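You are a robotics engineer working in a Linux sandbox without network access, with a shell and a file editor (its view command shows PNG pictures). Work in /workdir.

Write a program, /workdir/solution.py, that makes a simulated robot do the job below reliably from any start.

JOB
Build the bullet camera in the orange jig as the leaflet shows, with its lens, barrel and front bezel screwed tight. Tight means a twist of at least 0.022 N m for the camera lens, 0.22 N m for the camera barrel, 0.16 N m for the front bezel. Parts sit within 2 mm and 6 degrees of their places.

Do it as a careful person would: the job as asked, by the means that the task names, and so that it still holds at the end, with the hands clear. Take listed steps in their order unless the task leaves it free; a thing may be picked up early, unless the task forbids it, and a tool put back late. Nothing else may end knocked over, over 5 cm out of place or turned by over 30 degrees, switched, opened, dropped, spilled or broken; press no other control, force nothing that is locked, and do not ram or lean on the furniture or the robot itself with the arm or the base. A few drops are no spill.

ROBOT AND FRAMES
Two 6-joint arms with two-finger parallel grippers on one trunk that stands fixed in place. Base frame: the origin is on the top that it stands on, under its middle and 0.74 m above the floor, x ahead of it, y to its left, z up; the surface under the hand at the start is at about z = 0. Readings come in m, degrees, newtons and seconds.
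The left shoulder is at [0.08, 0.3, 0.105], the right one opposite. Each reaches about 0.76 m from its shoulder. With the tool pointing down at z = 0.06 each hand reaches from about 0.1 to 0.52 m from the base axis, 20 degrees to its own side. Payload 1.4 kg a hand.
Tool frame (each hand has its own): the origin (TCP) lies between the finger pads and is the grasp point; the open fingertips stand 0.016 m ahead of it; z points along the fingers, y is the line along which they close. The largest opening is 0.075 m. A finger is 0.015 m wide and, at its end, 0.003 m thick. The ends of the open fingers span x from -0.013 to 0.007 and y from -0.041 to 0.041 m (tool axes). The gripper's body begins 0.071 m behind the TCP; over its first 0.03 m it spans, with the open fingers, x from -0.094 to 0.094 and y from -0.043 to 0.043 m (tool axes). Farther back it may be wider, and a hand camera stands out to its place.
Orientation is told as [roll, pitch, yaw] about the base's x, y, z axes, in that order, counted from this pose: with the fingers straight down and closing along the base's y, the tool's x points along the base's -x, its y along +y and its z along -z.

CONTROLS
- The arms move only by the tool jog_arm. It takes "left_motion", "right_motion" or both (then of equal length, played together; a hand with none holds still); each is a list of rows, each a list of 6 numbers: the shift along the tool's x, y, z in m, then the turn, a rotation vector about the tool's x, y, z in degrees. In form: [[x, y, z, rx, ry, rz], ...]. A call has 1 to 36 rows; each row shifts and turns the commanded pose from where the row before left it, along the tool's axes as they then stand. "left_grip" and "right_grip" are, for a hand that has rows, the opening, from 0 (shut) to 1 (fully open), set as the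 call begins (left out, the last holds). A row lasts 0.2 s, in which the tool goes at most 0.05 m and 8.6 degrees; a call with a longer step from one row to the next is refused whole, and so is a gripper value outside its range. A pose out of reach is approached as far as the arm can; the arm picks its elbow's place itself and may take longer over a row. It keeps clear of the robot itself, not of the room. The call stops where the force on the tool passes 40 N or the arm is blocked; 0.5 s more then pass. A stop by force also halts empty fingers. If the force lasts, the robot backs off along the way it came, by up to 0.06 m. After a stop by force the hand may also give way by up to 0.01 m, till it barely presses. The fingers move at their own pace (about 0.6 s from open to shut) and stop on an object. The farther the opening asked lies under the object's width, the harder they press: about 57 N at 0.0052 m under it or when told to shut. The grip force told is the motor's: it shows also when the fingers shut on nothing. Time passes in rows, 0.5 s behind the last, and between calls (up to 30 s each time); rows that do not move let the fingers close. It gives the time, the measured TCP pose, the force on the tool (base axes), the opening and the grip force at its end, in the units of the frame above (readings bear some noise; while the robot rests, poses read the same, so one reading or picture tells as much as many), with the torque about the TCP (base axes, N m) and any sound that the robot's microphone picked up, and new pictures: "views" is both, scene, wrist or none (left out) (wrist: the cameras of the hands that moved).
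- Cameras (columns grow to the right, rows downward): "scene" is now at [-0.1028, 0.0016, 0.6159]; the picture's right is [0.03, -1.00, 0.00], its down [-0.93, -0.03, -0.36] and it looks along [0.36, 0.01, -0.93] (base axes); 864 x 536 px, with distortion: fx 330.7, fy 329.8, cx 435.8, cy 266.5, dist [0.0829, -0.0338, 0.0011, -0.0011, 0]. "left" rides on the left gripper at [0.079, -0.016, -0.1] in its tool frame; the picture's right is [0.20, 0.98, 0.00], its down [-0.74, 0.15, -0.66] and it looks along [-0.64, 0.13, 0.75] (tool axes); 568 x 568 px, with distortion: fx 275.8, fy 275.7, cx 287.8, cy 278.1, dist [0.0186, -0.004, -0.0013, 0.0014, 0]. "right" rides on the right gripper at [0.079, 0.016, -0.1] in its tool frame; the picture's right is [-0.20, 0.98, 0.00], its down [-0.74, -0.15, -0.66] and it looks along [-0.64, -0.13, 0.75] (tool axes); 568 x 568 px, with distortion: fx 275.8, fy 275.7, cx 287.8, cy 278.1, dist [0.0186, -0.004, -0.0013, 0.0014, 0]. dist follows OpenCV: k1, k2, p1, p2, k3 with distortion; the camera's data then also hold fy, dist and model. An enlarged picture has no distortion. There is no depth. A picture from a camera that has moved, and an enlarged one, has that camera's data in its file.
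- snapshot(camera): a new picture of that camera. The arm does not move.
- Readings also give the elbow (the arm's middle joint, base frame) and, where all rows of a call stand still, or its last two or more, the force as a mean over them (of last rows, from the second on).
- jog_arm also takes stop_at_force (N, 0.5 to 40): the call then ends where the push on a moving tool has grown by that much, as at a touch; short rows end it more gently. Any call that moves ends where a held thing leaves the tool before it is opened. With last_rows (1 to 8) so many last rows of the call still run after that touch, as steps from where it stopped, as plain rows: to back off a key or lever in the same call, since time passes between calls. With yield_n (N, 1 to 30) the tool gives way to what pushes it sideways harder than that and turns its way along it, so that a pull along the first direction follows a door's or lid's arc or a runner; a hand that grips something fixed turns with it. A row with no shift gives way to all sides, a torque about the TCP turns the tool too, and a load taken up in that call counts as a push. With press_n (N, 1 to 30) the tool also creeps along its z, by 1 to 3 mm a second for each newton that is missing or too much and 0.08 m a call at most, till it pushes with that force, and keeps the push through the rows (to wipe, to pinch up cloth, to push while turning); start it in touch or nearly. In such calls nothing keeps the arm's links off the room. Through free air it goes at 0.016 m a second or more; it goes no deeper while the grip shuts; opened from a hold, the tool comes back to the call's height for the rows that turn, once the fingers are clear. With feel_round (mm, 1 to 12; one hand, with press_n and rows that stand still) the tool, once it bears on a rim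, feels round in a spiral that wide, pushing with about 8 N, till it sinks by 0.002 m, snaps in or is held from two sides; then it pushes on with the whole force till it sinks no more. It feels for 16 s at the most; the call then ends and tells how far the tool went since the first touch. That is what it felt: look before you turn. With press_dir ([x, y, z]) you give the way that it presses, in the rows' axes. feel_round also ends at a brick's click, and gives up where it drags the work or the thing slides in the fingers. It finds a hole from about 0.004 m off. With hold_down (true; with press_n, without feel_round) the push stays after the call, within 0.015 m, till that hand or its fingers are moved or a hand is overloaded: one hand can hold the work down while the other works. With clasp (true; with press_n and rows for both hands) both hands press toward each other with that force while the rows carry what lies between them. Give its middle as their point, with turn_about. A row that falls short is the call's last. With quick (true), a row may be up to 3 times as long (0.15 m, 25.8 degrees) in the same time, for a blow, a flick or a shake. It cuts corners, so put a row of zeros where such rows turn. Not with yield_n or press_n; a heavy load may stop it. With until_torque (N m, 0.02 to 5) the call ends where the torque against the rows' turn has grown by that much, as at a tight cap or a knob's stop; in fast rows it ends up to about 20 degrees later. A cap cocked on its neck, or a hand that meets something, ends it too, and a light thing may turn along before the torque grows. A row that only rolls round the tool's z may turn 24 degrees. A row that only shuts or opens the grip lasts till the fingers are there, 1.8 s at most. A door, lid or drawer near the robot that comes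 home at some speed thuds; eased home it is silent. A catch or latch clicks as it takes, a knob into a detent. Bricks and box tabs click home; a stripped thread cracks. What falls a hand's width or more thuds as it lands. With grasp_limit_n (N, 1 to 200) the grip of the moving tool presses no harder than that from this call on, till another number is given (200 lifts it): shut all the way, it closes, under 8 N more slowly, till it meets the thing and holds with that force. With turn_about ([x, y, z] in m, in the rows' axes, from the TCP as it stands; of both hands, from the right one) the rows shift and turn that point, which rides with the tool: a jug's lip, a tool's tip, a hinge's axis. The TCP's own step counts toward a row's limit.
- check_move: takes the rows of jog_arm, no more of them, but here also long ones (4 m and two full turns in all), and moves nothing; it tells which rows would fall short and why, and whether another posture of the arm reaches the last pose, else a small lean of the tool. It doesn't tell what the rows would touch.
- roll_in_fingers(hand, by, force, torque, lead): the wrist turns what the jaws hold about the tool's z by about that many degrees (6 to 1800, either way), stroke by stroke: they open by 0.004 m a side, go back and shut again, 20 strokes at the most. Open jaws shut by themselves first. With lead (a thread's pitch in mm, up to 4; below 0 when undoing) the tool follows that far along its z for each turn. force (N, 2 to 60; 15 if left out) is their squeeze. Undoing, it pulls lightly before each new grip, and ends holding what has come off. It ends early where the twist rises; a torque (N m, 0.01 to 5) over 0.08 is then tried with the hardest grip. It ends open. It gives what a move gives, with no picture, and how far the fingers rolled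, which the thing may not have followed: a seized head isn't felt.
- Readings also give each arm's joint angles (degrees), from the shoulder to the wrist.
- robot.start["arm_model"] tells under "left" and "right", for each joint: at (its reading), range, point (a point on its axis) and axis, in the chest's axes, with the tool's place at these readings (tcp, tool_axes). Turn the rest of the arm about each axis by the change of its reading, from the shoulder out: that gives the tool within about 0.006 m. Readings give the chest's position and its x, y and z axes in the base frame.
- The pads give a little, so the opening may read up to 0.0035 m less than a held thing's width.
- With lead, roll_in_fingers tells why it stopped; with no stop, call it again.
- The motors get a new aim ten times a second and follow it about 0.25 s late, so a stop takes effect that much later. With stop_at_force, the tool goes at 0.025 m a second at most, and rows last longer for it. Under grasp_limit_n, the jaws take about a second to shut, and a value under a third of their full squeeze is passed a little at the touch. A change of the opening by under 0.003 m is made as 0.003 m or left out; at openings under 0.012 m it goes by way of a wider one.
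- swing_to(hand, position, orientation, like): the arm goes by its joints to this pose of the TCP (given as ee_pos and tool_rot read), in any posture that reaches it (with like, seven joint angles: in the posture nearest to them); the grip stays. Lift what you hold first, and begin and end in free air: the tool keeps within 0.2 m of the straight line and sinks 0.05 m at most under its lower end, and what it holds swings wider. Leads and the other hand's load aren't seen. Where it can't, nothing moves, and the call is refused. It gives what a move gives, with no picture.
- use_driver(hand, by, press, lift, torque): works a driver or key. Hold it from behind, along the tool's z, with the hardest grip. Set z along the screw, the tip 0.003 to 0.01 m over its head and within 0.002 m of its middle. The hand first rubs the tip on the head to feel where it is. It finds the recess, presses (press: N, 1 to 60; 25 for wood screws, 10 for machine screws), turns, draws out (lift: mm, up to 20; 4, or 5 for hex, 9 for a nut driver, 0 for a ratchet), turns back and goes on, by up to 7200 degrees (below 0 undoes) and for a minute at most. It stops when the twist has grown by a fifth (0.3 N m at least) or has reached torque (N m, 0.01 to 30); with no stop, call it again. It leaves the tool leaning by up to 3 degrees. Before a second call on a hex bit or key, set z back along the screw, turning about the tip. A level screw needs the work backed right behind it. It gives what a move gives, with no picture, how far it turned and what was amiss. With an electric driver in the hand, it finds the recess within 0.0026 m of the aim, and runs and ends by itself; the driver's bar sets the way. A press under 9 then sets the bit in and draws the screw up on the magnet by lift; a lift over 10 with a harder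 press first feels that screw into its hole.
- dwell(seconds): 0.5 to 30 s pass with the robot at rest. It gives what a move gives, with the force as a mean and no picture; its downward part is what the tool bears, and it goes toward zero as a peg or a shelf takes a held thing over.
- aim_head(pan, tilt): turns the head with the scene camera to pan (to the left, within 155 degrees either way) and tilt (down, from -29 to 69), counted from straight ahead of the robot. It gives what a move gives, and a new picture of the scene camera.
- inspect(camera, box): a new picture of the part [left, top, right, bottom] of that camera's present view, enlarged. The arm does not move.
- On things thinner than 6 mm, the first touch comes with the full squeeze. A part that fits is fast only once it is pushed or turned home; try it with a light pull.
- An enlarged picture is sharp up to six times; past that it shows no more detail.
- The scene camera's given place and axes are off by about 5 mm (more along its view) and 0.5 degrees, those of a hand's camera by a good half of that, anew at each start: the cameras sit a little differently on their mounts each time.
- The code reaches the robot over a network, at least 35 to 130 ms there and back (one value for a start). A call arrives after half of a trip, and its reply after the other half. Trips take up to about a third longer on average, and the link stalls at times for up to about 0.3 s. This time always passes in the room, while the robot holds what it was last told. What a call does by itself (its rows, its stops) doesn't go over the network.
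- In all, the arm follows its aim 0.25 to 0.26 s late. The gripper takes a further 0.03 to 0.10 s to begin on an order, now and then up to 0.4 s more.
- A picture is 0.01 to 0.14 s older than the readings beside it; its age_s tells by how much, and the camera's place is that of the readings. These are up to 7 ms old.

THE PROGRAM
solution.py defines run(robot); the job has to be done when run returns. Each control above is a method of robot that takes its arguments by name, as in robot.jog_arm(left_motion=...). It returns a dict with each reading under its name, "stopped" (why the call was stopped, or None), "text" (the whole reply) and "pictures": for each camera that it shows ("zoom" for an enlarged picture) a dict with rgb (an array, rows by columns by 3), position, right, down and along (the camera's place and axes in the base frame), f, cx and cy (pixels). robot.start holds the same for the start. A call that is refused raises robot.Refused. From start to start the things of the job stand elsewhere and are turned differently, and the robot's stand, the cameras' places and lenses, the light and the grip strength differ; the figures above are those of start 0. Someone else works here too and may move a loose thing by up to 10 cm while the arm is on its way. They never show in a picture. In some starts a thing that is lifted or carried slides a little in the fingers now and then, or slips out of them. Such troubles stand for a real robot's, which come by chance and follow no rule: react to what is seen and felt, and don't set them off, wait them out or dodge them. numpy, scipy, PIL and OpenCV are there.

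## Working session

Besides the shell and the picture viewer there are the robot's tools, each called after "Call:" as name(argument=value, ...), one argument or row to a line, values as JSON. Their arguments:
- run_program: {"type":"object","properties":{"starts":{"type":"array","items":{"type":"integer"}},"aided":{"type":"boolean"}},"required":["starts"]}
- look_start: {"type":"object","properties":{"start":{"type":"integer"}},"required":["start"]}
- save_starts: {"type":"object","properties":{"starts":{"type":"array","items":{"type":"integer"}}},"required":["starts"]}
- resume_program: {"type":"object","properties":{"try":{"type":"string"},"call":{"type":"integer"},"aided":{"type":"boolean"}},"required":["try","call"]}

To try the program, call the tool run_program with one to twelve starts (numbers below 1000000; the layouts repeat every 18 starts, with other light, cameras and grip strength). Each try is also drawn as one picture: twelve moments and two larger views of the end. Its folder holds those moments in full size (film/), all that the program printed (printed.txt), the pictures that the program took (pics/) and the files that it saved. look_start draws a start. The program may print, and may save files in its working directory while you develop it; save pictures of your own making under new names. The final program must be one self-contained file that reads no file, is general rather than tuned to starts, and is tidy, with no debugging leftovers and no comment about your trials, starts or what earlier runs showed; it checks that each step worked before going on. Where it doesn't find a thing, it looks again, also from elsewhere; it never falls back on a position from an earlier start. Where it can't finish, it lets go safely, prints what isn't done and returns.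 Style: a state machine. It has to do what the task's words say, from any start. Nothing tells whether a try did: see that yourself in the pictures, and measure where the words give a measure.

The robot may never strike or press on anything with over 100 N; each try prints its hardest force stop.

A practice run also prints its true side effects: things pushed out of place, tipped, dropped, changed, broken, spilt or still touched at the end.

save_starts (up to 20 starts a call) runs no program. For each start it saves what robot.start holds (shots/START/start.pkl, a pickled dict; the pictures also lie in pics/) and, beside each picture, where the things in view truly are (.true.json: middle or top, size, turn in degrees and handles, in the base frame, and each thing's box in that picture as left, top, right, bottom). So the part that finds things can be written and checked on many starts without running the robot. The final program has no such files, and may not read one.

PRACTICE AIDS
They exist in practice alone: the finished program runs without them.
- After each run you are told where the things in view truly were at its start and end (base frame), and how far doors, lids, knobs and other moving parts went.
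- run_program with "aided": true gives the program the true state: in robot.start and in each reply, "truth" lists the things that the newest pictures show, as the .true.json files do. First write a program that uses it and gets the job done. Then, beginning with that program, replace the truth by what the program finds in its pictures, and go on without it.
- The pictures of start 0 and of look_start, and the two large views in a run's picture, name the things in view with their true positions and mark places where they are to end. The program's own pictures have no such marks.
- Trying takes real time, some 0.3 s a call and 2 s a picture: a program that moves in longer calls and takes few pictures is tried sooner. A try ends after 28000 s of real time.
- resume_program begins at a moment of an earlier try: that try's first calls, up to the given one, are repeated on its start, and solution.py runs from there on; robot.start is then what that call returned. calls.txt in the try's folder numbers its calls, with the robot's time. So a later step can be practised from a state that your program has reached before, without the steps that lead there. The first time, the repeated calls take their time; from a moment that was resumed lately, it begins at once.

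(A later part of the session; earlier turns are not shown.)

View /tmp/m.png

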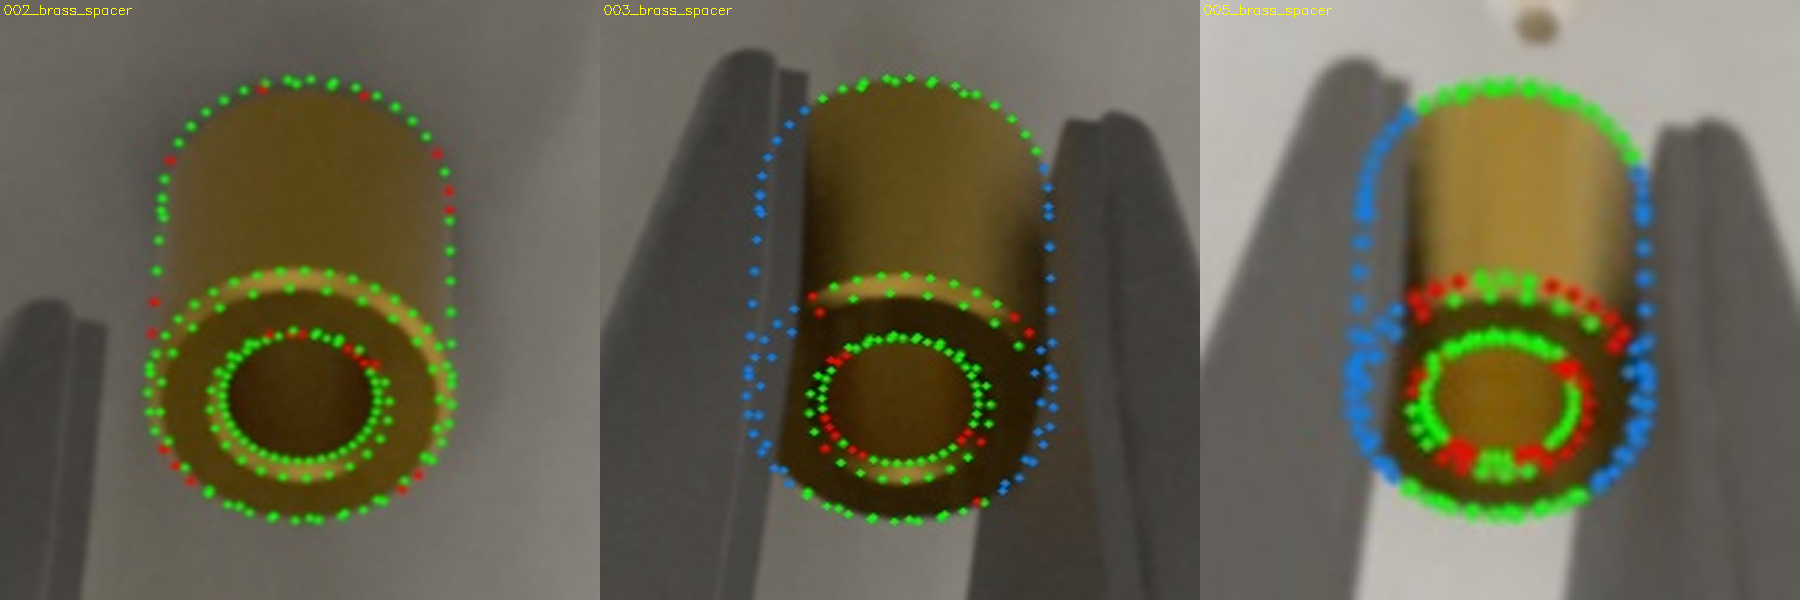

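```bash
cd /workdir && wc -l src/*.py dev/*.py && cat build.sh && cat src/a_geom.py src/b1_shape.py src/b2_kinds.py
```

```text
   105 src/a_geom.py
   152 src/b1_shape.py
   158 src/b2_kinds.py
    83 src/c_arm.py
   170 src/d_vision.py
   104 src/e_search.py
   103 src/f_belief.py
   194 src/g_hand.py
   130 src/h_scene.py
   152 src/i_plan.py
   159 src/j_job.py
    38 dev/ba1.py
    25 dev/ba2.py
    36 dev/ba3.py
    36 dev/ba4.py
    16 dev/csurvey.py
    81 dev/dims.py
    20 dev/ex.py
    46 dev/fingerfit.py
    86 dev/hooks.py
    11 dev/lash.py
   106 dev/lib0.py
  1510 dev/main.py
    42 dev/refit.py
    26 dev/tsearch.py
    34 dev/util.py
   158 dev/vis0.py
  3781 total
#!/bin/bash
cd /workdir; cat src/*.py > dev/main.py; python3 -c "import sys; sys.path.insert(0,'dev'); import main"
"""Builds the bullet camera in the orange jig.

The parts are found by fitting edge models to enlarged pictures. The same fits
calibrate the arms, whose readings are some degrees off. A state machine then
takes the parts in the leaflet's order: find, plan, pick, fit, screw, check.

Lengths are in mm and angles in radians; a pose is a 4 x 4 matrix.
"""
from dataclasses import dataclass, field
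from functools import cache, cached_property
from itertools import islice, product

import cv2
import numpy as np
from scipy.spatial import ConvexHull
from scipy.spatial.transform import Rotation

DEG = np.pi / 180
X, Y, Z = np.eye(3)


class Setback(Exception):
    """A step did not work out; the state machine looks again and retries."""


# ---------------------------------------------------------------- poses

def shift(offset):
    """The pose (or stack of poses) of a pure translation."""
    offset = np.asarray(offset, float)
    pose = np.tile(np.eye(4), offset.shape[:-1] + (1, 1))
    pose[..., :3, 3] = offset
    return pose


def lift(height):
    return shift(np.multiply.outer(height, Z))


def turn(axis, angle=1.0):
    """The pose (or stack of poses) of a pure rotation by axis * angle."""
    vector = np.asarray(axis, float) * np.asarray(angle, float)[..., None]
    pose = np.tile(np.eye(4), vector.shape[:-1] + (1, 1))
    matrix = Rotation.from_rotvec(vector.reshape(-1, 3)).as_matrix()
    pose[..., :3, :3] = matrix.reshape(vector.shape + (3,))
    return pose


def turned(pose, axis, angle=1.0):
    """The pose turned about an outer axis through its own origin."""
    origin = pose[..., :3, 3]
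    return shift(origin) @ turn(axis, angle) @ shift(-origin) @ pose


def inv(pose):
    return np.linalg.inv(pose)


def apply(pose, points):
    return points @ np.swapaxes(pose[..., :3, :3], -1, -2) + pose[..., None, :3, 3]


def from_twist(twist):
    return shift(twist[..., :3]) @ turn(twist[..., 3:])


def to_twist(pose):
    return np.concatenate([pose[..., :3, 3], Rotation.from_matrix(pose[..., :3, :3]).as_rotvec()], -1)


def adjoint(pose):
    """Maps a small twist in the pose's own axes to the outer axes."""
    rotation = pose[:3, :3]
    result = np.zeros((6, 6))
    result[:3, :3] = result[3:, 3:] = rotation
    result[:3, 3:] = np.cross(pose[:3, 3], rotation.T).T
    return result


def between(start, end, count):
    """Poses along the straight way from start (left out) to end."""
    share = np.arange(1, count + 1)[:, None] / count
    return start @ from_twist(share * to_twist(inv(start) @ end))


def norm(vector):
    return np.linalg.norm(vector, axis=-1)


def unit(vector):
    return vector / (norm(vector)[..., None] + 1e-12)


def wrap(angle):
    return (angle + np.pi) % (2 * np.pi) - np.pi


def yaw_of(pose):
    return np.arctan2(pose[..., 1, 0], pose[..., 0, 0])


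def tilt_of(pose):
    return np.arccos(np.clip(pose[..., 2, 2], -1, 1))



# ---------------------------------------------------------------- shapes

class Shape:
    """A thing's edges, solids and colours in its own axes, z up from its foot."""

    def __init__(self):
        self.edges = np.zeros((0, 2, 3))
        self.skin = np.zeros((0, 3))
        self.flanks, self.tubes, self.hulls, self.paints = [], [], [], []

    @cached_property
    def middle(self):
        return (self.skin.min(0) + self.skin.max(0)) / 2

    @cached_property
    def radius(self):
        return norm(self.skin - self.middle).max()

    @cached_property
    def height(self):
        return self.skin[:, 2].max()

    @staticmethod
    def ring(radius, z, at=(0, 0), count=16):
        angle = np.arange(count) * 2 * np.pi / count
        return np.c_[at[0] + radius * np.cos(angle), at[1] + radius * np.sin(angle), np.full(count, z)]

    def _add_edges(self, points, stretches):
        self.edges = np.concatenate([self.edges, np.stack(np.broadcast_arrays(points, stretches), 1)])
        return self

    def circle(self, radius, z, at=(0, 0), count=48):
        stretch = 2 * np.pi * radius / max(count, 1)
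        return self._add_edges(self.ring(radius, z, at, count), np.cross(Z, self.ring(stretch, 0, count=count)))

    def line(self, corners, count=8):
        for start, end in zip(np.array(corners[:-1], float), np.array(corners[1:], float)):
            self._add_edges(start + np.linspace(0.1, 0.9, count)[:, None] * (end - start),
                            (end - start) / max(count, 1))
        return self

    def rectangle(self, half, z, at=(0, 0), count=8):
        signs = (1, 1), (-1, 1), (-1, -1), (1, -1), (1, 1)
        return self.line([(at[0] + a * half[0], at[1] + b * half[1], z) for a, b in signs], count)

    def tube(self, radius, low, high, bore=0, at=(0, 0), rims=(48, 48), flank=6):
        """An upright tube, with so many edge points on its two rims and on each flank."""
        for z, count in zip((low, high), rims):
            for rim in filter(None, (radius, bore)):
                self.circle(rim, z, at, count)
        self.tubes.append((np.array(at), radius, bore, low, high))
        if flank:
            levels = low + (high - low) * np.linspace(0.1, 0.9, flank)
            self.flanks.append((np.array(at), radius, levels, Z * (high - low) / flank))
        levels = np.linspace(low, high, 2 + int((high - low) / max(6, radius / 2)))
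        self.skin = np.vstack([self.skin] + [self.ring(radius, z, at, 4 * int(2 + radius / 5)) for z in levels])
        return self

    def sleeve(self, radius, low, high, bore=0, bevel=0.4):
        """A tube with chamfered rims."""
        self.tube(radius, low + bevel, high - bevel, bore, rims=(40, 40), flank=6 if high - low > 8 else 1)
        return self.tube(radius - bevel, low, high, bore and bore + bevel, rims=(24, 24), flank=0)

    def hull(self, corners):
        """A convex solid without edges to look for."""
        self.hulls.append(np.unique(ConvexHull(corners).equations.round(4), axis=0))
        self.skin = np.vstack([self.skin, corners])
        return self

    def box(self, half, low, high, at=(0, 0), rims=(8, 8)):
        self.rectangle(half, low, at, rims[0]).rectangle(half, high, at, rims[1])
        return self.hull([(at[0] + a * half[0], at[1] + b * half[1], z)
                          for a in (-1, 0, 1) for b in (-1, 0, 1) for z in (low, high)])

    def paint(self, colour, *rings):
        """Notes the colour that the thing has on these rings of (radius, z)."""
        self.paints.append((colour, np.vstack([self.ring(*ring) for ring in rings])))
        return self

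    def outline(self, eye):
        """The edge points that are seen from eye, and the stretch of edge that each stands for."""
        edges = [self.edges]
        for at, radius, levels, stretch in self.flanks:
            toward = eye[:2] - at
            spread = np.arccos(min(1, radius / norm(toward)))
            for angle in np.arctan2(toward[1], toward[0]) + np.array([spread, -spread]):
                points = [*(at + radius * np.array([np.cos(angle), np.sin(angle)])), 0] + levels[:, None] * Z
                edges.append(np.stack(np.broadcast_arrays(points, stretch), 1))
        edges = np.concatenate(edges)
        return edges[~self.hides(edges[:, 0], eye)].transpose(1, 0, 2)

    def hides(self, points, eye, grow=-0.12):
        """Which of the points the solids, grown by so much, hide from eye."""
        rays = eye - points + 1e-9
        hidden = np.zeros(len(points), bool)
        a = (rays[:, :2] ** 2).sum(1)
        for at, radius, bore, low, high in self.tubes:
            b, c = ((points[:, :2] - at) * rays[:, :2]).sum(1), ((points[:, :2] - at) ** 2).sum(1)
            ends = (np.array([[low - grow], [high + grow]]) - points[:, 2]) / rays[:, 2]
            root = np.sqrt(np.maximum(b * b - a * (c - (radius + grow) ** 2), 0))
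            enter = np.maximum(np.maximum(ends.min(0), 0), (-b - root) / a)
            leave = np.minimum(np.minimum(ends.max(0), 1), (-b + root) / a)
            widest = np.maximum(enter * (a * enter + 2 * b), leave * (a * leave + 2 * b)) + c
            hidden |= (leave > enter) & ((widest > (bore - grow) ** 2) | (bore == 0))
        for planes in self.hulls:
            if (planes @ [*eye, 1]).max() < 12:
                continue  # A camera's own housing hides nothing.
            rate = rays @ planes[:, :3].T
            meet = (grow - planes[:, 3] - points @ planes[:, :3].T) / rate
            hidden |= np.where(rate > 0, meet, 1).min(1) > np.where(rate < 0, meet, 0).max(1)
        return hidden

    def distance(self, points):
        """How far the points are at least from the solids; below zero inside."""
        result = np.full(points.shape[:-1], np.inf)
        for at, radius, bore, low, high in self.tubes:
            out = norm(points[..., :2] - at)
            across = np.maximum(out - radius, bore - out) if bore else out - radius
            along = np.maximum(low - points[..., 2], points[..., 2] - high)
            result = np.minimum(result, np.maximum(across, along))
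        for planes in self.hulls:
            result = np.minimum(result, (points @ planes[:, :3].T + planes[:, 3]).max(-1))
        return result


def gap(shape, poses, solids):
    """The least distance, up to 30, between the shape at each of the poses and the (shape, pose) solids."""
    stack = poses.reshape(-1, 4, 4)
    result = np.full(len(stack), 30.0)
    middles = apply(stack, shape.middle[None])[:, 0]
    for other, pose in solids:
        near = other.distance(apply(inv(pose), middles)) < shape.radius + result
        near[near] = shape.distance(apply(inv(stack[near]) @ pose, other.middle[None])[:, 0]) < other.radius + 30
        if near.any():
            relative = inv(pose) @ stack[near]
            result[near] = np.min([result[near], other.distance(apply(relative, shape.skin)).min(1),
                                   shape.distance(apply(inv(relative), other.skin)).min(1)], axis=0)
    return result.reshape(poses.shape[:-2])


def in_sight(points, eye, solids):
    """Which of the points none of the (shape, pose) solids hides from eye."""
    result = np.ones(len(points), bool)
    rays = unit(points - eye)
    for shape, pose in solids:
        toward = pose[:3, :3] @ shape.middle + pose[:3, 3] - eye
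        near = result & (toward @ toward - (rays @ toward) ** 2 < shape.radius ** 2)
        if near.any():
            result[near] = ~shape.hides(apply(inv(pose), points[near]), apply(inv(pose), eye)[0], grow=0.4)
    return result


RODS = (-17, 0), (17, 0)


def jig_shape():
    shape = Shape().box((55, 40), 0, 6, rims=(12, 12)).box((30.3, 24.2), 6, 10, rims=(12, 0))
    shape.rectangle((30.3, 24.2), 18, count=12).rectangle((19.3, 14.9), 18, count=4)
    for a in (-1, 1):
        shape.box((6.4, 24.2), 10, 18, (a * 23.8, 0), (0, 0)).box((30.3, 5.4), 10, 18, (0, a * 18.7), (0, 0))
        for b in (-1, 1):
            shape.circle(3.6, 6, (a * 46.8, b * 31.4), 8)
    return shape.paint("orange", (22.5, 18))


def ribbed_board_shape():
    shape = Shape().box((85, 80), 0, 8, rims=(20, 20))
    for x, y, apart, half in (-44, 42, 15, 26), (44, 42, 12, 15), (44, -42, 12, 15), (-44, -42, 12, 15):
        for side in (-1, 1):
            shape.box((2.5, half), 8, 16, (x + side * apart, y), (0, 3))
    return shape.paint("wood", (75, 8), (25, 8))


def peg_board_shape():
    shape = Shape().box((75, 45), 0, 8, rims=(20, 20)).tube(11.5, 8, 15, 7.3, (50, -24), (16, 16), 0)
    for at in (-50, -24), (-50, 24), (0, -24), (0, 24):
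        shape.tube(2, 8, 12, at=at, rims=(0, 0), flank=1)
    return shape.paint("wood", (38, 8), (15, 8))


def leaflet_shape():
    corners = [(-210, 55, 265), (-210, -96, 0), (210, -96, 0), (210, 55, 265), (-210, 55, 265)]
    return Shape().line(corners, 40).hull(corners + [(-210, 96, 0), (210, 96, 0)])


def cap_shape():
    shape = Shape().box((17.1, 12.5), 0, 13, rims=(4, 0)).sleeve(29, 13, 23).tube(24, 23, 35, rims=(24, 64))
    for at in RODS:
        shape.tube(4, 35, 39, at=at, rims=(12, 12), flank=2).tube(2, 39, 74, at=at, rims=(0, 0), flank=16)
        shape.tube(0.78, 74, 77.1, at=at, rims=(0, 8), flank=0)
    return shape.paint("pale", (10, 35), (22, 35))


def ring_shape():
    return Shape().sleeve(29, 0, 4, 25.55).paint("blue", (27.2, 4))


def board_shape(thickness=1.6, bore=0, chips=None):
    shape = Shape().tube(23, 0, thickness, bore, rims=(64, 64), flank=0)
    for at in RODS:
        shape.circle(2.5, thickness, at, 20)
    for a, b, row in product((-1, 1), (-1, 1), (-3, 0, 3)) if chips else ():
        shape.rectangle((1.65, 0.9), 2.4, (a * chips[0], b * chips[1] + row), 2)
    return shape


def power_board_shape():
    shape = board_shape(chips=(12.5, 12)).box((7, 7.7), 1.6, 10.3, (0, -6), (5, 5)).rectangle((7.3, 2.5), 10.7, (0, -6), 4)
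    shape.box((7, 4), 1.6, 10.4, (0, 11), (5, 5)).rectangle((5.5, 2.05), 10.7, (0, 11), 5)
    return shape.paint("green", (21.3, 1.6))


def sensor_board_shape():
    shape = board_shape(chips=(11, 13.5)).sleeve(9.5, 1.2, 13.6, 6.35)
    for y in (-16.5, 16.5):
        shape.rectangle((3.5, 3), 2.7, (0, y), 4)
    return shape.paint("red", (21.3, 1.6))


def diode_ring_shape():
    shape = board_shape(6, 9.73)
    for angle in np.array([30, 54, 78, 102, 126, 150]) * DEG:
        for side in (-18, 18):
            at = side * np.cos(angle), side * np.sin(angle)
            shape.tube(2.6, 6, 9.5, at=at, rims=(8, 0), flank=1).circle(1.6, 10.2, at, 6)
    return shape.paint("dark", (12, 6))


def lens_shape():
    shape = Shape().tube(6, 0, 7, rims=(24, 24), flank=3).tube(7.1, 7, 15, rims=(24, 0), flank=5)
    shape.tube(8.5, 15, 29, rims=(24, 32), flank=8).tube(7.6, 29, 30, rims=(0, 32), flank=0).circle(6, 30, count=24)
    return shape.paint("dark", (8.5, 27), (8.5, 19), (7.1, 10))


def sleeve_shape(radius, bore, height, colour):
    shape = Shape().sleeve(radius, 0, height, bore)
    return shape.paint(colour, ((radius + bore) / 2, height), (radius, 0.7 * height), (radius, 0.3 * height))


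def barrel_shape():
    shape = Shape().tube(29, 0, 57.6, 24.6, rims=(0, 0), flank=12).tube(26.1, 57, 65, 24.8, rims=(0, 48), flank=2)
    for z in 0.6, 45.8, 48.8, 57.6:
        shape.circle(29, z)
    return shape.paint("pale", (29, 30), (29, 53))


def bezel_shape():
    shape = Shape().tube(29.8, 0.2, 13.7, rims=(64, 64)).circle(22.2, 14, count=64)
    return shape.paint("dark", (26, 14), (30, 7))


FINGERTIP = 15.5


def finger_shape(opening):
    """The outlines of both fingers as the hand's own camera sees them."""
    shape = Shape()
    for side in (-1, 1):
        for corners, count in (([(5, 0, 14.9), (-4.6, 0, 14.9)], 4), ([(6.6, 0.3, 14.9), (6.6, 2, 14.9)], 2),
                               ([(-4.6, 0, 14.9), (-17.6, 0, 0), (-41, 1.65, -25)], 10),
                               ([(6.6, 3.05, 14), (6.6, 7.65, -12.2), (6.6, 15.1, -30)], 12)):
            shape.line((np.array(corners) + Y * opening / 2) * [1, side, 1], count)
    shape.skin = shape.edges[:, 0]
    return shape


@cache
def hand_shape(opening):
    """The solids of a gripper with its camera and motor."""
    shape = Shape()
    sections = [(FINGERTIP, -6, 3), (-12, -29, 7.7), (-42, -54, 19), (-71, -94, 24)]
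    for side in (-1, 1):
        rings = np.array([[(x, side * (opening / 2 + y), z) for x in (7, (7 + back) / 2, back) for y in (0, thick)]
                          for z, back, thick in sections])
        for low, high in zip(rings, rings[1:]):
            shape.hull(np.linspace(low, high, 6).reshape(-1, 3))
    camera = Shape().box((16, 34), -16, 16).skin
    shape.hull(apply(shift([88, 0, -112]) @ turn(Y, -41 * DEG), camera)).box((51, 46), -92, -71, (-44, 0), (0, 0))
    return shape.tube(32, -200, -92, at=(-44, 0), rims=(0, 0), flank=0)


@dataclass(eq=False)
class Kind:
    """A sort of thing, and for a part how it is held."""
    name: str
    shape: Shape
    symmetry: int = 0       # in how many turns about its axis it looks the same; 0: in any
    grip: tuple = ()        # radius and height where it is held, and how far the fingertips go past there
    squeeze: float = 20     # newtons
    may_lie: bool = False
    wall: float = 0         # the radius of its wall, if it is held by that


JIG = Kind("jig", jig_shape(), 2)
RIBBED_BOARD = Kind("ribbed board", ribbed_board_shape(), 1)
PEG_BOARD = Kind("peg board", peg_board_shape(), 1)
LEAFLET = Kind("leaflet", leaflet_shape(), 1)
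CAP = Kind("tail cap", cap_shape(), 2, (29, 18, 6), 30)
RING = Kind("sealing ring", ring_shape(), 0, (2, 2, 2.2), 15, wall=27)
POWER = Kind("power board", power_board_shape(), 1, (23, 0.8, 4.5))
BRASS = Kind("brass spacer", sleeve_shape(5, 2.55, 12.4, "brass"), 0, (5, 7.5, 4.5), may_lie=True)
SENSOR = Kind("sensor board", sensor_board_shape(), 2, (9.5, 9, 4.5))
LENS = Kind("camera lens", lens_shape(), 0, (8.5, 24, 5.5), may_lie=True)
NYLON = Kind("nylon spacer", sleeve_shape(5, 2.55, 14, "pale"), 0, (5, 8.5, 5), may_lie=True)
DIODES = Kind("diode ring", diode_ring_shape(), 2, (23, 3, 6))
HOOD = Kind("lens hood", sleeve_shape(12.5, 9.2, 17.3, "dark"), 0, (12.5, 12, 5), 5, may_lie=True)
BARREL = Kind("camera barrel", barrel_shape(), 0, (29, 48, 9), may_lie=True)
BEZEL = Kind("front bezel", bezel_shape(), 0, (30, 8.5, 5.5))
```

```bash
cd /workdir && cat src/c_arm.py src/d_vision.py src/f_belief.py
```

```text
# ---------------------------------------------------------------- arms

class Kinematics:
    """One arm's geometry, as read from its motors and as calibrated.

    Its six angles have the same sense in both arms: the tool's rotation is
    Rz(q0) Ry(q1 + q2 + q3) Rx(q4) Rz(q5).
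    """
    SHOULDER = np.array([20.0, 0, 105])
    UPPER_ARM = np.array([0, 0, 264.0])
    FOREARM = np.array([-60.0, 0, 245])
    WRIST = np.array([0, 0, 74.0])
    HAND = np.array([44, 0, 166.3])
    HAND_MASS_AT = np.array([-37.0, 0, -110, 1])
    AXES = np.array([Z, Y, Y, Y, X, Z])
    LIMITS = np.array([[-145, -88, 8, -88, -80, -118], [145, 118, 175, 88, 80, 118]]) * DEG
    LINKS = {1: Shape().box((36, 50), -35, 300, rims=(0, 0)),
             2: Shape().box((40, 36), -30, 275, (-50, 0), (0, 0)),
             3: Shape().tube(36, -30, 45, rims=(0, 0)).box((66, 31), 45, 105, (-33, 0), (0, 0))}

    def __init__(self, foot):
        self.foot = foot
        self.offset = np.zeros(6)
        self.sag = np.zeros(6)
        self.stand = np.eye(4)

    def frames(self, joints):
        """The frames of the six joints and of the tool, as read."""
        links = [self.foot, self.SHOULDER, self.UPPER_ARM, self.FOREARM, self.WRIST, np.zeros(3)]
        steps = shift(links) @ turn(self.AXES, joints)
        frames = [steps[..., 0, :, :]]
        for index in range(1, 6):
            frames.append(frames[-1] @ steps[..., index, :, :])
        return np.stack(frames + [frames[-1] @ shift(self.HAND)], -3)

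    def read_pose(self, joints):
        return self.frames(joints)[..., 6, :, :]

    def read_joints(self, pose):
        """The inverse of read_pose; NaN where the arm is too short."""
        wrist = pose[..., :3, 3] - pose[..., :3, :3] @ self.HAND - self.foot
        swing = np.arctan2(wrist[..., 1], wrist[..., 0])
        hand = turn(Z, -swing) @ pose
        pitch = np.arctan2(hand[..., 0, 2], hand[..., 2, 2]) % (2 * np.pi)
        out = norm(wrist[..., :2]) - self.SHOULDER[0] - self.WRIST[2] * np.sin(pitch)
        up = wrist[..., 2] - self.SHOULDER[2] - self.WRIST[2] * np.cos(pitch)
        upper, fore = norm(self.UPPER_ARM), norm(self.FOREARM)
        with np.errstate(invalid="ignore"):
            bend = np.arccos((out ** 2 + up ** 2 - upper ** 2 - fore ** 2) / (2 * upper * fore))
        shoulder = np.arctan2(out, up) - np.arctan2(fore * np.sin(bend), upper + fore * np.cos(bend))
        elbow = bend - np.arctan2(self.FOREARM[0], self.FOREARM[2])
        return np.stack([swing, shoulder, elbow, pitch - shoulder - elbow,
                         -np.arcsin(np.clip(hand[..., 1, 2], -1, 1)),
                         np.arctan2(hand[..., 1, 0], hand[..., 1, 1])], -1)

    def screws(self, joints):
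        """Each joint's twist in the base frame, and the lever of the hand's weight about it."""
        frames = self.stand @ self.frames(joints)
        axes = np.einsum("...jab,jb->...ja", frames[..., :6, :3, :3], self.AXES)
        points = frames[..., :6, :3, 3]
        mass = (frames[..., 6:, :3, :] @ self.HAND_MASS_AT)
        return np.concatenate([np.cross(points, axes), axes], -1), np.cross(mass - points, axes)[..., 2]

    def true_pose(self, joints):
        joints = joints + self.offset
        return self.stand @ self.read_pose(joints + self.sag * self.screws(joints)[1])

    def joints_for(self, pose):
        """The inverse of true_pose."""
        sagged = self.read_joints(inv(self.stand) @ pose)
        return sagged - self.sag * self.screws(np.nan_to_num(sagged))[1] - self.offset

    def links(self, joints):
        """The arm's links as (shape, pose) solids."""
        frames = self.stand @ self.frames(joints + self.offset)
        return [(shape, frames[..., index, :, :]) for index, shape in self.LINKS.items()]

    def slack(self, pose):
        """How far the joint nearest to its end is from it; below zero if out of reach."""
        joints = self.joints_for(pose)
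        return np.nan_to_num(np.minimum(joints - self.LIMITS[0], self.LIMITS[1] - joints).min(-1), nan=-1)



# ---------------------------------------------------------------- pictures

@dataclass
class Fit:
    """A shape laid onto a picture: its pose in the camera's axes and how well that is known."""
    pose: np.ndarray
    information: np.ndarray
    score: float
    share_seen: float


class View:
    """An enlarged picture, in which shapes are found by their edges and colours."""
    # Hue and half its range in degrees, least and most saturation.
    HUES = {"blue": (220, 25, 0.3, 1), "green": (130, 40, 0.2, 1), "red": (0, 14, 0.3, 1),
            "orange": (17, 12, 0.4, 1), "brass": (42, 15, 0.55, 1), "wood": (32, 14, 0.25, 0.7)}

    def __init__(self, picture, pose):
        self.focal, self.centre = picture["f"], np.array([picture["cx"], picture["cy"]])
        self.image = cv2.GaussianBlur(picture["rgb"].astype(np.float32), (0, 0), 1.0)
        self.muted = 0.6 * self.image + 0.4 * self.image.mean(2, keepdims=True)
        self.size = np.array(self.image.shape[1::-1])
        self.pose = pose
        self.random = np.random.default_rng(0)
        self._maps = {}

    def project(self, points):
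        return points[..., :2] / np.maximum(points[..., 2:], 1) * self.focal + self.centre

    def shows(self, pixels, margin=3):
        return ((pixels > margin) & (pixels < self.size - 1 - margin)).all(-1)

    def maps(self, step):
        """Edge directions and colours of the picture shrunk by step."""
        if step not in self._maps:
            image = cv2.resize(self.image, None, fx=1 / step, fy=1 / step, interpolation=cv2.INTER_AREA)
            dx, dy = (cv2.Sobel(np.log(image + 25), -1, *order) / 8 for order in ((1, 0), (0, 1)))
            xx, xy, yy = (cv2.GaussianBlur(term.sum(2), (0, 0), 0.6) for term in (dx * dx, dx * dy, dy * dy))
            power = xx + yy + 0.03 ** 2
            hue, saturation, value = cv2.split(cv2.cvtColor(image, cv2.COLOR_RGB2HSV))
            bright = np.percentile(value, 90)
            maps = {"straight": (xx - yy) / power, "slanted": 2 * xy / power, "dark": (value < 0.6 * bright) & (value * saturation < 0.15 * bright),
                    "pale": (value > 0.45 * bright) & (saturation < 0.27)}
            for name, (middle, width, least, most) in self.HUES.items():
                maps[name] = ((abs((hue - middle + 180) % 360 - 180) < width) & (value > 0.15 * bright)
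                              & (saturation > least) & (saturation <= most))
            self._maps[step] = {name: layer.astype(np.float32) for name, layer in maps.items()}
        return self._maps[step]

    def outline(self, shape, pose):
        """The shape's edge points that face the camera, with their pixels, normals and weights."""
        points, stretches = shape.outline(inv(pose)[:3, 3])
        pixels = self.project(apply(pose, points))
        along = self.project(apply(pose, points + 0.1 * stretches)) - pixels
        return points, pixels, unit(along)[:, ::-1] * [1, -1], norm(along) / norm(along).sum()

    def clear(self, points, others):
        """Which points (camera axes) are in the picture and not behind one of the (shape, pose) others."""
        return self.shows(self.project(points)) & in_sight(apply(self.pose, points), self.pose[:3, 3], others)

    def colour_share(self, shape, pose, others=()):
        """The share of the shape's surface that has the colour it should have."""
        matches = [[1.0]]
        for colour, points in shape.paints:
            points = apply(pose, points[~shape.hides(points, inv(pose)[:3, 3])])
            column, row = (self.project(points[self.clear(points, others)]) / 2).astype(int).T
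            matches.append(self.maps(2)[colour][row, column])
        return np.concatenate(matches).mean()

    def colour_area(self, colour, place, reach):
        """How many square mm of this colour lie within reach of a place (camera axes)."""
        scale = self.focal / place[2] / 2
        left, top, right, bottom = np.maximum(0, np.add.outer([-reach * scale, reach * scale],
                                                              self.project(place) / 2).ravel()).astype(int)
        return self.maps(2)[colour][top:bottom, left:right].sum() / scale ** 2

    def _correlate(self, name, step, pixels, weights, reach):
        """The weighted sum of a map over the pixels, for all shifts up to reach."""
        cells = np.rint((pixels + 0.5) / step - 0.5).astype(int)
        corner = cells.min(0)
        stamp = np.zeros(np.ptp(cells, axis=0)[::-1] + 1, np.float32)
        np.add.at(stamp, tuple((cells - corner).T[::-1]), weights)
        window = cv2.warpAffine(self.maps(step)[name], np.c_[np.eye(2), reach - corner],
                                tuple(np.add(stamp.shape[::-1], 2 * reach)), flags=cv2.INTER_NEAREST)
        return cv2.matchTemplate(window, stamp, cv2.TM_CCORR)

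    def slide(self, shape, pose, reach, coloured=False, count=1):
        """Slides the shape across the line of sight by up to reach; gives the best (score, pose) pairs."""
        middle = apply(pose, shape.middle)[0]
        scale = self.focal / middle[2]
        step = max(1, round(scale * np.clip(min(shape.radius / 22, reach / 4), 0.4, 2.5)))
        cells = int(reach * scale / step) + 1
        _, pixels, normals, lengths = self.outline(shape, pose)
        across, down = normals.T
        score = (self._correlate("straight", step, pixels, (across ** 2 - down ** 2) * lengths, cells)
                 + self._correlate("slanted", step, pixels, 2 * across * down * lengths, cells))
        for colour, points in shape.paints if coloured else ():
            points = points[~shape.hides(points, inv(pose)[:3, 3])]
            if len(points):
                share = self._correlate(colour, step, self.project(apply(pose, points)), 1 / len(points), cells)
                score *= 0.5 + 0.5 * share
        peaks = np.argwhere(score >= cv2.dilate(score, np.ones((5, 5))))
        results = []
        for row, column in peaks[np.argsort(-score[tuple(peaks.T)])[:count]]:
            moved = middle + np.array([column - cells, row - cells, 0]) * step / scale
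            results.append((score[row, column], shift(moved - middle) @ pose))
        return results

    def _edges_across(self, pixels, normals, reach, finest):
        """For each pixel and each step of up to reach along its normal: the nearest edge and its strength."""
        steps = np.arange(-reach - 2, reach + 3)
        profiles = []
        for aside in (-2, 0, 2):
            spots = (pixels + aside * normals[:, ::-1] * [1, -1])[:, None] + steps[:, None] * normals[:, None]
            profiles.append(cv2.remap(self.muted, spots.astype(np.float32), None, cv2.INTER_LINEAR,
                                      borderMode=cv2.BORDER_REPLICATE))
        profile, steps = np.mean(profiles, 0), steps[2:-2]
        slope = norm(profile[:, 2:] - profile[:, :-2]) / 2
        before, here, after = slope[:, :-2], slope[:, 1:-1], slope[:, 2:]
        peak = (here > before) & (here >= after) & (here > norm(profiles[2] - profiles[0])[:, 2:-2] / 2)
        contrast = peak * here / (profile[:, 2:-2].mean(2) + 25)
        offset = steps + np.clip((before - after) / np.minimum(2 * (before + after - 2 * here), -1e-9), -0.5, 0.5)
        strongest = np.argsort(-contrast, axis=1)[:, :6]
        offset, contrast = (np.take_along_axis(table, strongest, 1) for table in (offset, contrast))
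        strength = np.interp(contrast, [0.006, 0.016, 0.06], [0, 0.7, 1])
        choice = (strength[:, None] / (finest + abs(offset[:, None] - steps[:, None]))).argmax(2)
        return np.take_along_axis(offset, choice, 1), np.take_along_axis(strength, choice, 1)

    def match(self, shape, pose, covariance, others=()):
        """Draws the shape's edges onto those of the picture.

        An edge easily catches its neighbour, so a swarm of poses round the given one settles, and the best wins.
        """
        start, prior = pose, inv(covariance)
        scale = self.focal / apply(pose, shape.middle)[0, 2]
        finest = max(1.5, 0.2 * scale)
        widest = max(2 * finest, scale * np.clip(shape.radius / 15, 1, 5))
        for width, swarm in (widest, 150), (widest / 2, 50), (finest, 1):
            points, pixels, normals, lengths = self.outline(shape, pose)
            seen = self.clear(apply(pose, points), others)
            if seen.sum() < 12:
                return Fit(start, prior, 0, 0)
            points, normals, placed = points[seen], normals[seen], apply(pose, points[seen])
            reach, rows = int(3 * width), np.arange(len(points))
            edges, strengths = self._edges_across(pixels[seen], normals, reach, finest)
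            pull = np.c_[normals, -(normals * placed[:, :2]).sum(1) / placed[:, 2]]
            pull = pull * self.focal / placed[:, 2:] @ pose[:3, :3]
            jacobian = np.c_[pull, np.cross(points, pull)]
            products = (jacobian[:, :, None] * jacobian[:, None]).reshape(-1, 36)
            scatter = np.linalg.cholesky(inv(prior + 6 * products.mean(0).reshape(6, 6) / width ** 2))
            twists = np.linspace(0, 1.2, swarm)[:, None] * self.random.normal(size=(swarm, 6)) @ scatter.T
            back = to_twist(inv(pose) @ start)
            for tolerance in [*np.geomspace(max(width, finest), finest, 5), finest, finest]:
                moved = twists @ jacobian.T
                cells = np.clip(np.rint(moved).astype(int) + reach, 0, 2 * reach)
                target, strength = edges[rows, cells], strengths[rows, cells]
                weight = strength / (1 + (2 * (target - moved) / tolerance) ** 2) ** 2 * (3 / finest) ** 2
                information = (weight @ products).reshape(-1, 6, 6)
                twists = np.linalg.solve(information + prior,
                                         (weight * target @ jacobian + prior @ back)[..., None])[..., 0]
            # Creases within the silhouette often don't show, so they count less.
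            crease = np.all([shape.hides(apply(inv(pose), 2 * (placed + side * np.c_[normals, 0 * rows])),
                                         inv(pose)[:3, 3]) for side in (-0.4, 0.4)], axis=0)
            scores = np.average(strength * np.exp(-((target - twists @ jacobian.T) / finest) ** 2), 1,
                                lengths[seen] * np.where(crease, 0.5, 1))
            best = (scores - 0.01 * ((twists - back) @ prior * (twists - back)).sum(1)).argmax()
            pose = pose @ from_twist(twists[best])
        return Fit(pose, information[best], scores[best], lengths[seen].sum())


# ---------------------------------------------------------------- estimation

@dataclass
class Guess:
    """A pose, and the twist in its own axes by which it follows each of the filter's unknowns."""
    pose: np.ndarray
    slopes: np.ndarray

    def __matmul__(self, other):
        return Guess(self.pose @ other.pose, adjoint(inv(other.pose)) @ self.slopes + other.slopes)

    def inverse(self):
        return Guess(inv(self.pose), -adjoint(self.pose) @ self.slopes)


class Belief:
    """One Kalman filter over the cameras' mounts, the arms' errors and the things' poses."""
    SIZE = 6 * 28

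    def __init__(self):
        self.unknowns = []
        self.covariance = np.zeros((self.SIZE, self.SIZE))

    def certain(self, pose):
        return Guess(pose, np.zeros((6, self.SIZE)))

    def doubt(self, guess):
        return guess.slopes @ self.covariance @ guess.slopes.T

    def surprise(self, guess, measured, noise):
        """By how many standard deviations a measured pose misses the guess."""
        miss = to_twist(inv(guess.pose) @ measured)
        return np.sqrt(miss @ np.linalg.solve(self.doubt(guess) + noise, miss))

    def observe(self, predict, measured, noise):
        """Takes in a measured pose; predict() gives the guess of it."""
        before = [unknown.value.copy() for unknown in self.unknowns]
        change = np.zeros(self.SIZE)
        for _ in range(3):
            guess = predict()
            gain = self.covariance @ guess.slopes.T @ inv(self.doubt(guess) + noise)
            change = gain @ (to_twist(inv(guess.pose) @ measured) + guess.slopes @ change)
            for unknown, value in zip(self.unknowns, before):
                step = change[unknown.span]
                unknown.value[:] = value + step if value.ndim == 1 else value @ from_twist(step)
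        keep = np.eye(self.SIZE) - gain @ guess.slopes
        self.covariance = keep @ self.covariance @ keep.T + gain @ noise @ gain.T


class Unknown:
    """Six of the filter's unknowns: a pose or a vector, which the filter changes in place."""

    def __init__(self, belief, value, covariance):
        self.belief, self.value = belief, value
        self.span = slice(6 * len(belief.unknowns), 6 * len(belief.unknowns) + 6)
        self.slopes = np.eye(belief.SIZE)[self.span]
        belief.unknowns.append(self)
        self.loosen(covariance)

    def guess(self):
        return Guess(self.value.copy(), self.slopes)

    def loosen(self, covariance):
        self.belief.covariance[self.span, self.span] += covariance

    def become(self, guess, covariance):
        """Takes the value of a guess, with its doubt and some more."""
        mapping = np.eye(self.belief.SIZE)
        mapping[self.span] = guess.slopes
        self.belief.covariance = mapping @ self.belief.covariance @ mapping.T
        self.value[:] = guess.pose
        self.loosen(covariance)


class Thing:
    """A fixture or a part. Its unknown is its pose on its carrier: a hand, another thing or the table (None)."""

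    def __init__(self, belief, kind):
        self.kind, self.shape = kind, kind.shape
        self.unknown = Unknown(belief, np.eye(4), 0)
        self.carrier = None
        self.found = False

    def guess(self):
        return self.carrier.guess() @ self.unknown.guess() if self.carrier else self.unknown.guess()

    @property
    def pose(self):
        return self.guess().pose

    @property
    def middle(self):
        return apply(self.pose, self.shape.middle)[0]

    def put(self, pose, covariance):
        self.carrier, self.found = None, True
        self.unknown.become(self.unknown.belief.certain(pose), covariance)

    def pass_to(self, carrier, covariance):
        self.unknown.become(carrier.guess().inverse() @ self.guess() if carrier else self.guess(), covariance)
        self.carrier = carrier
```

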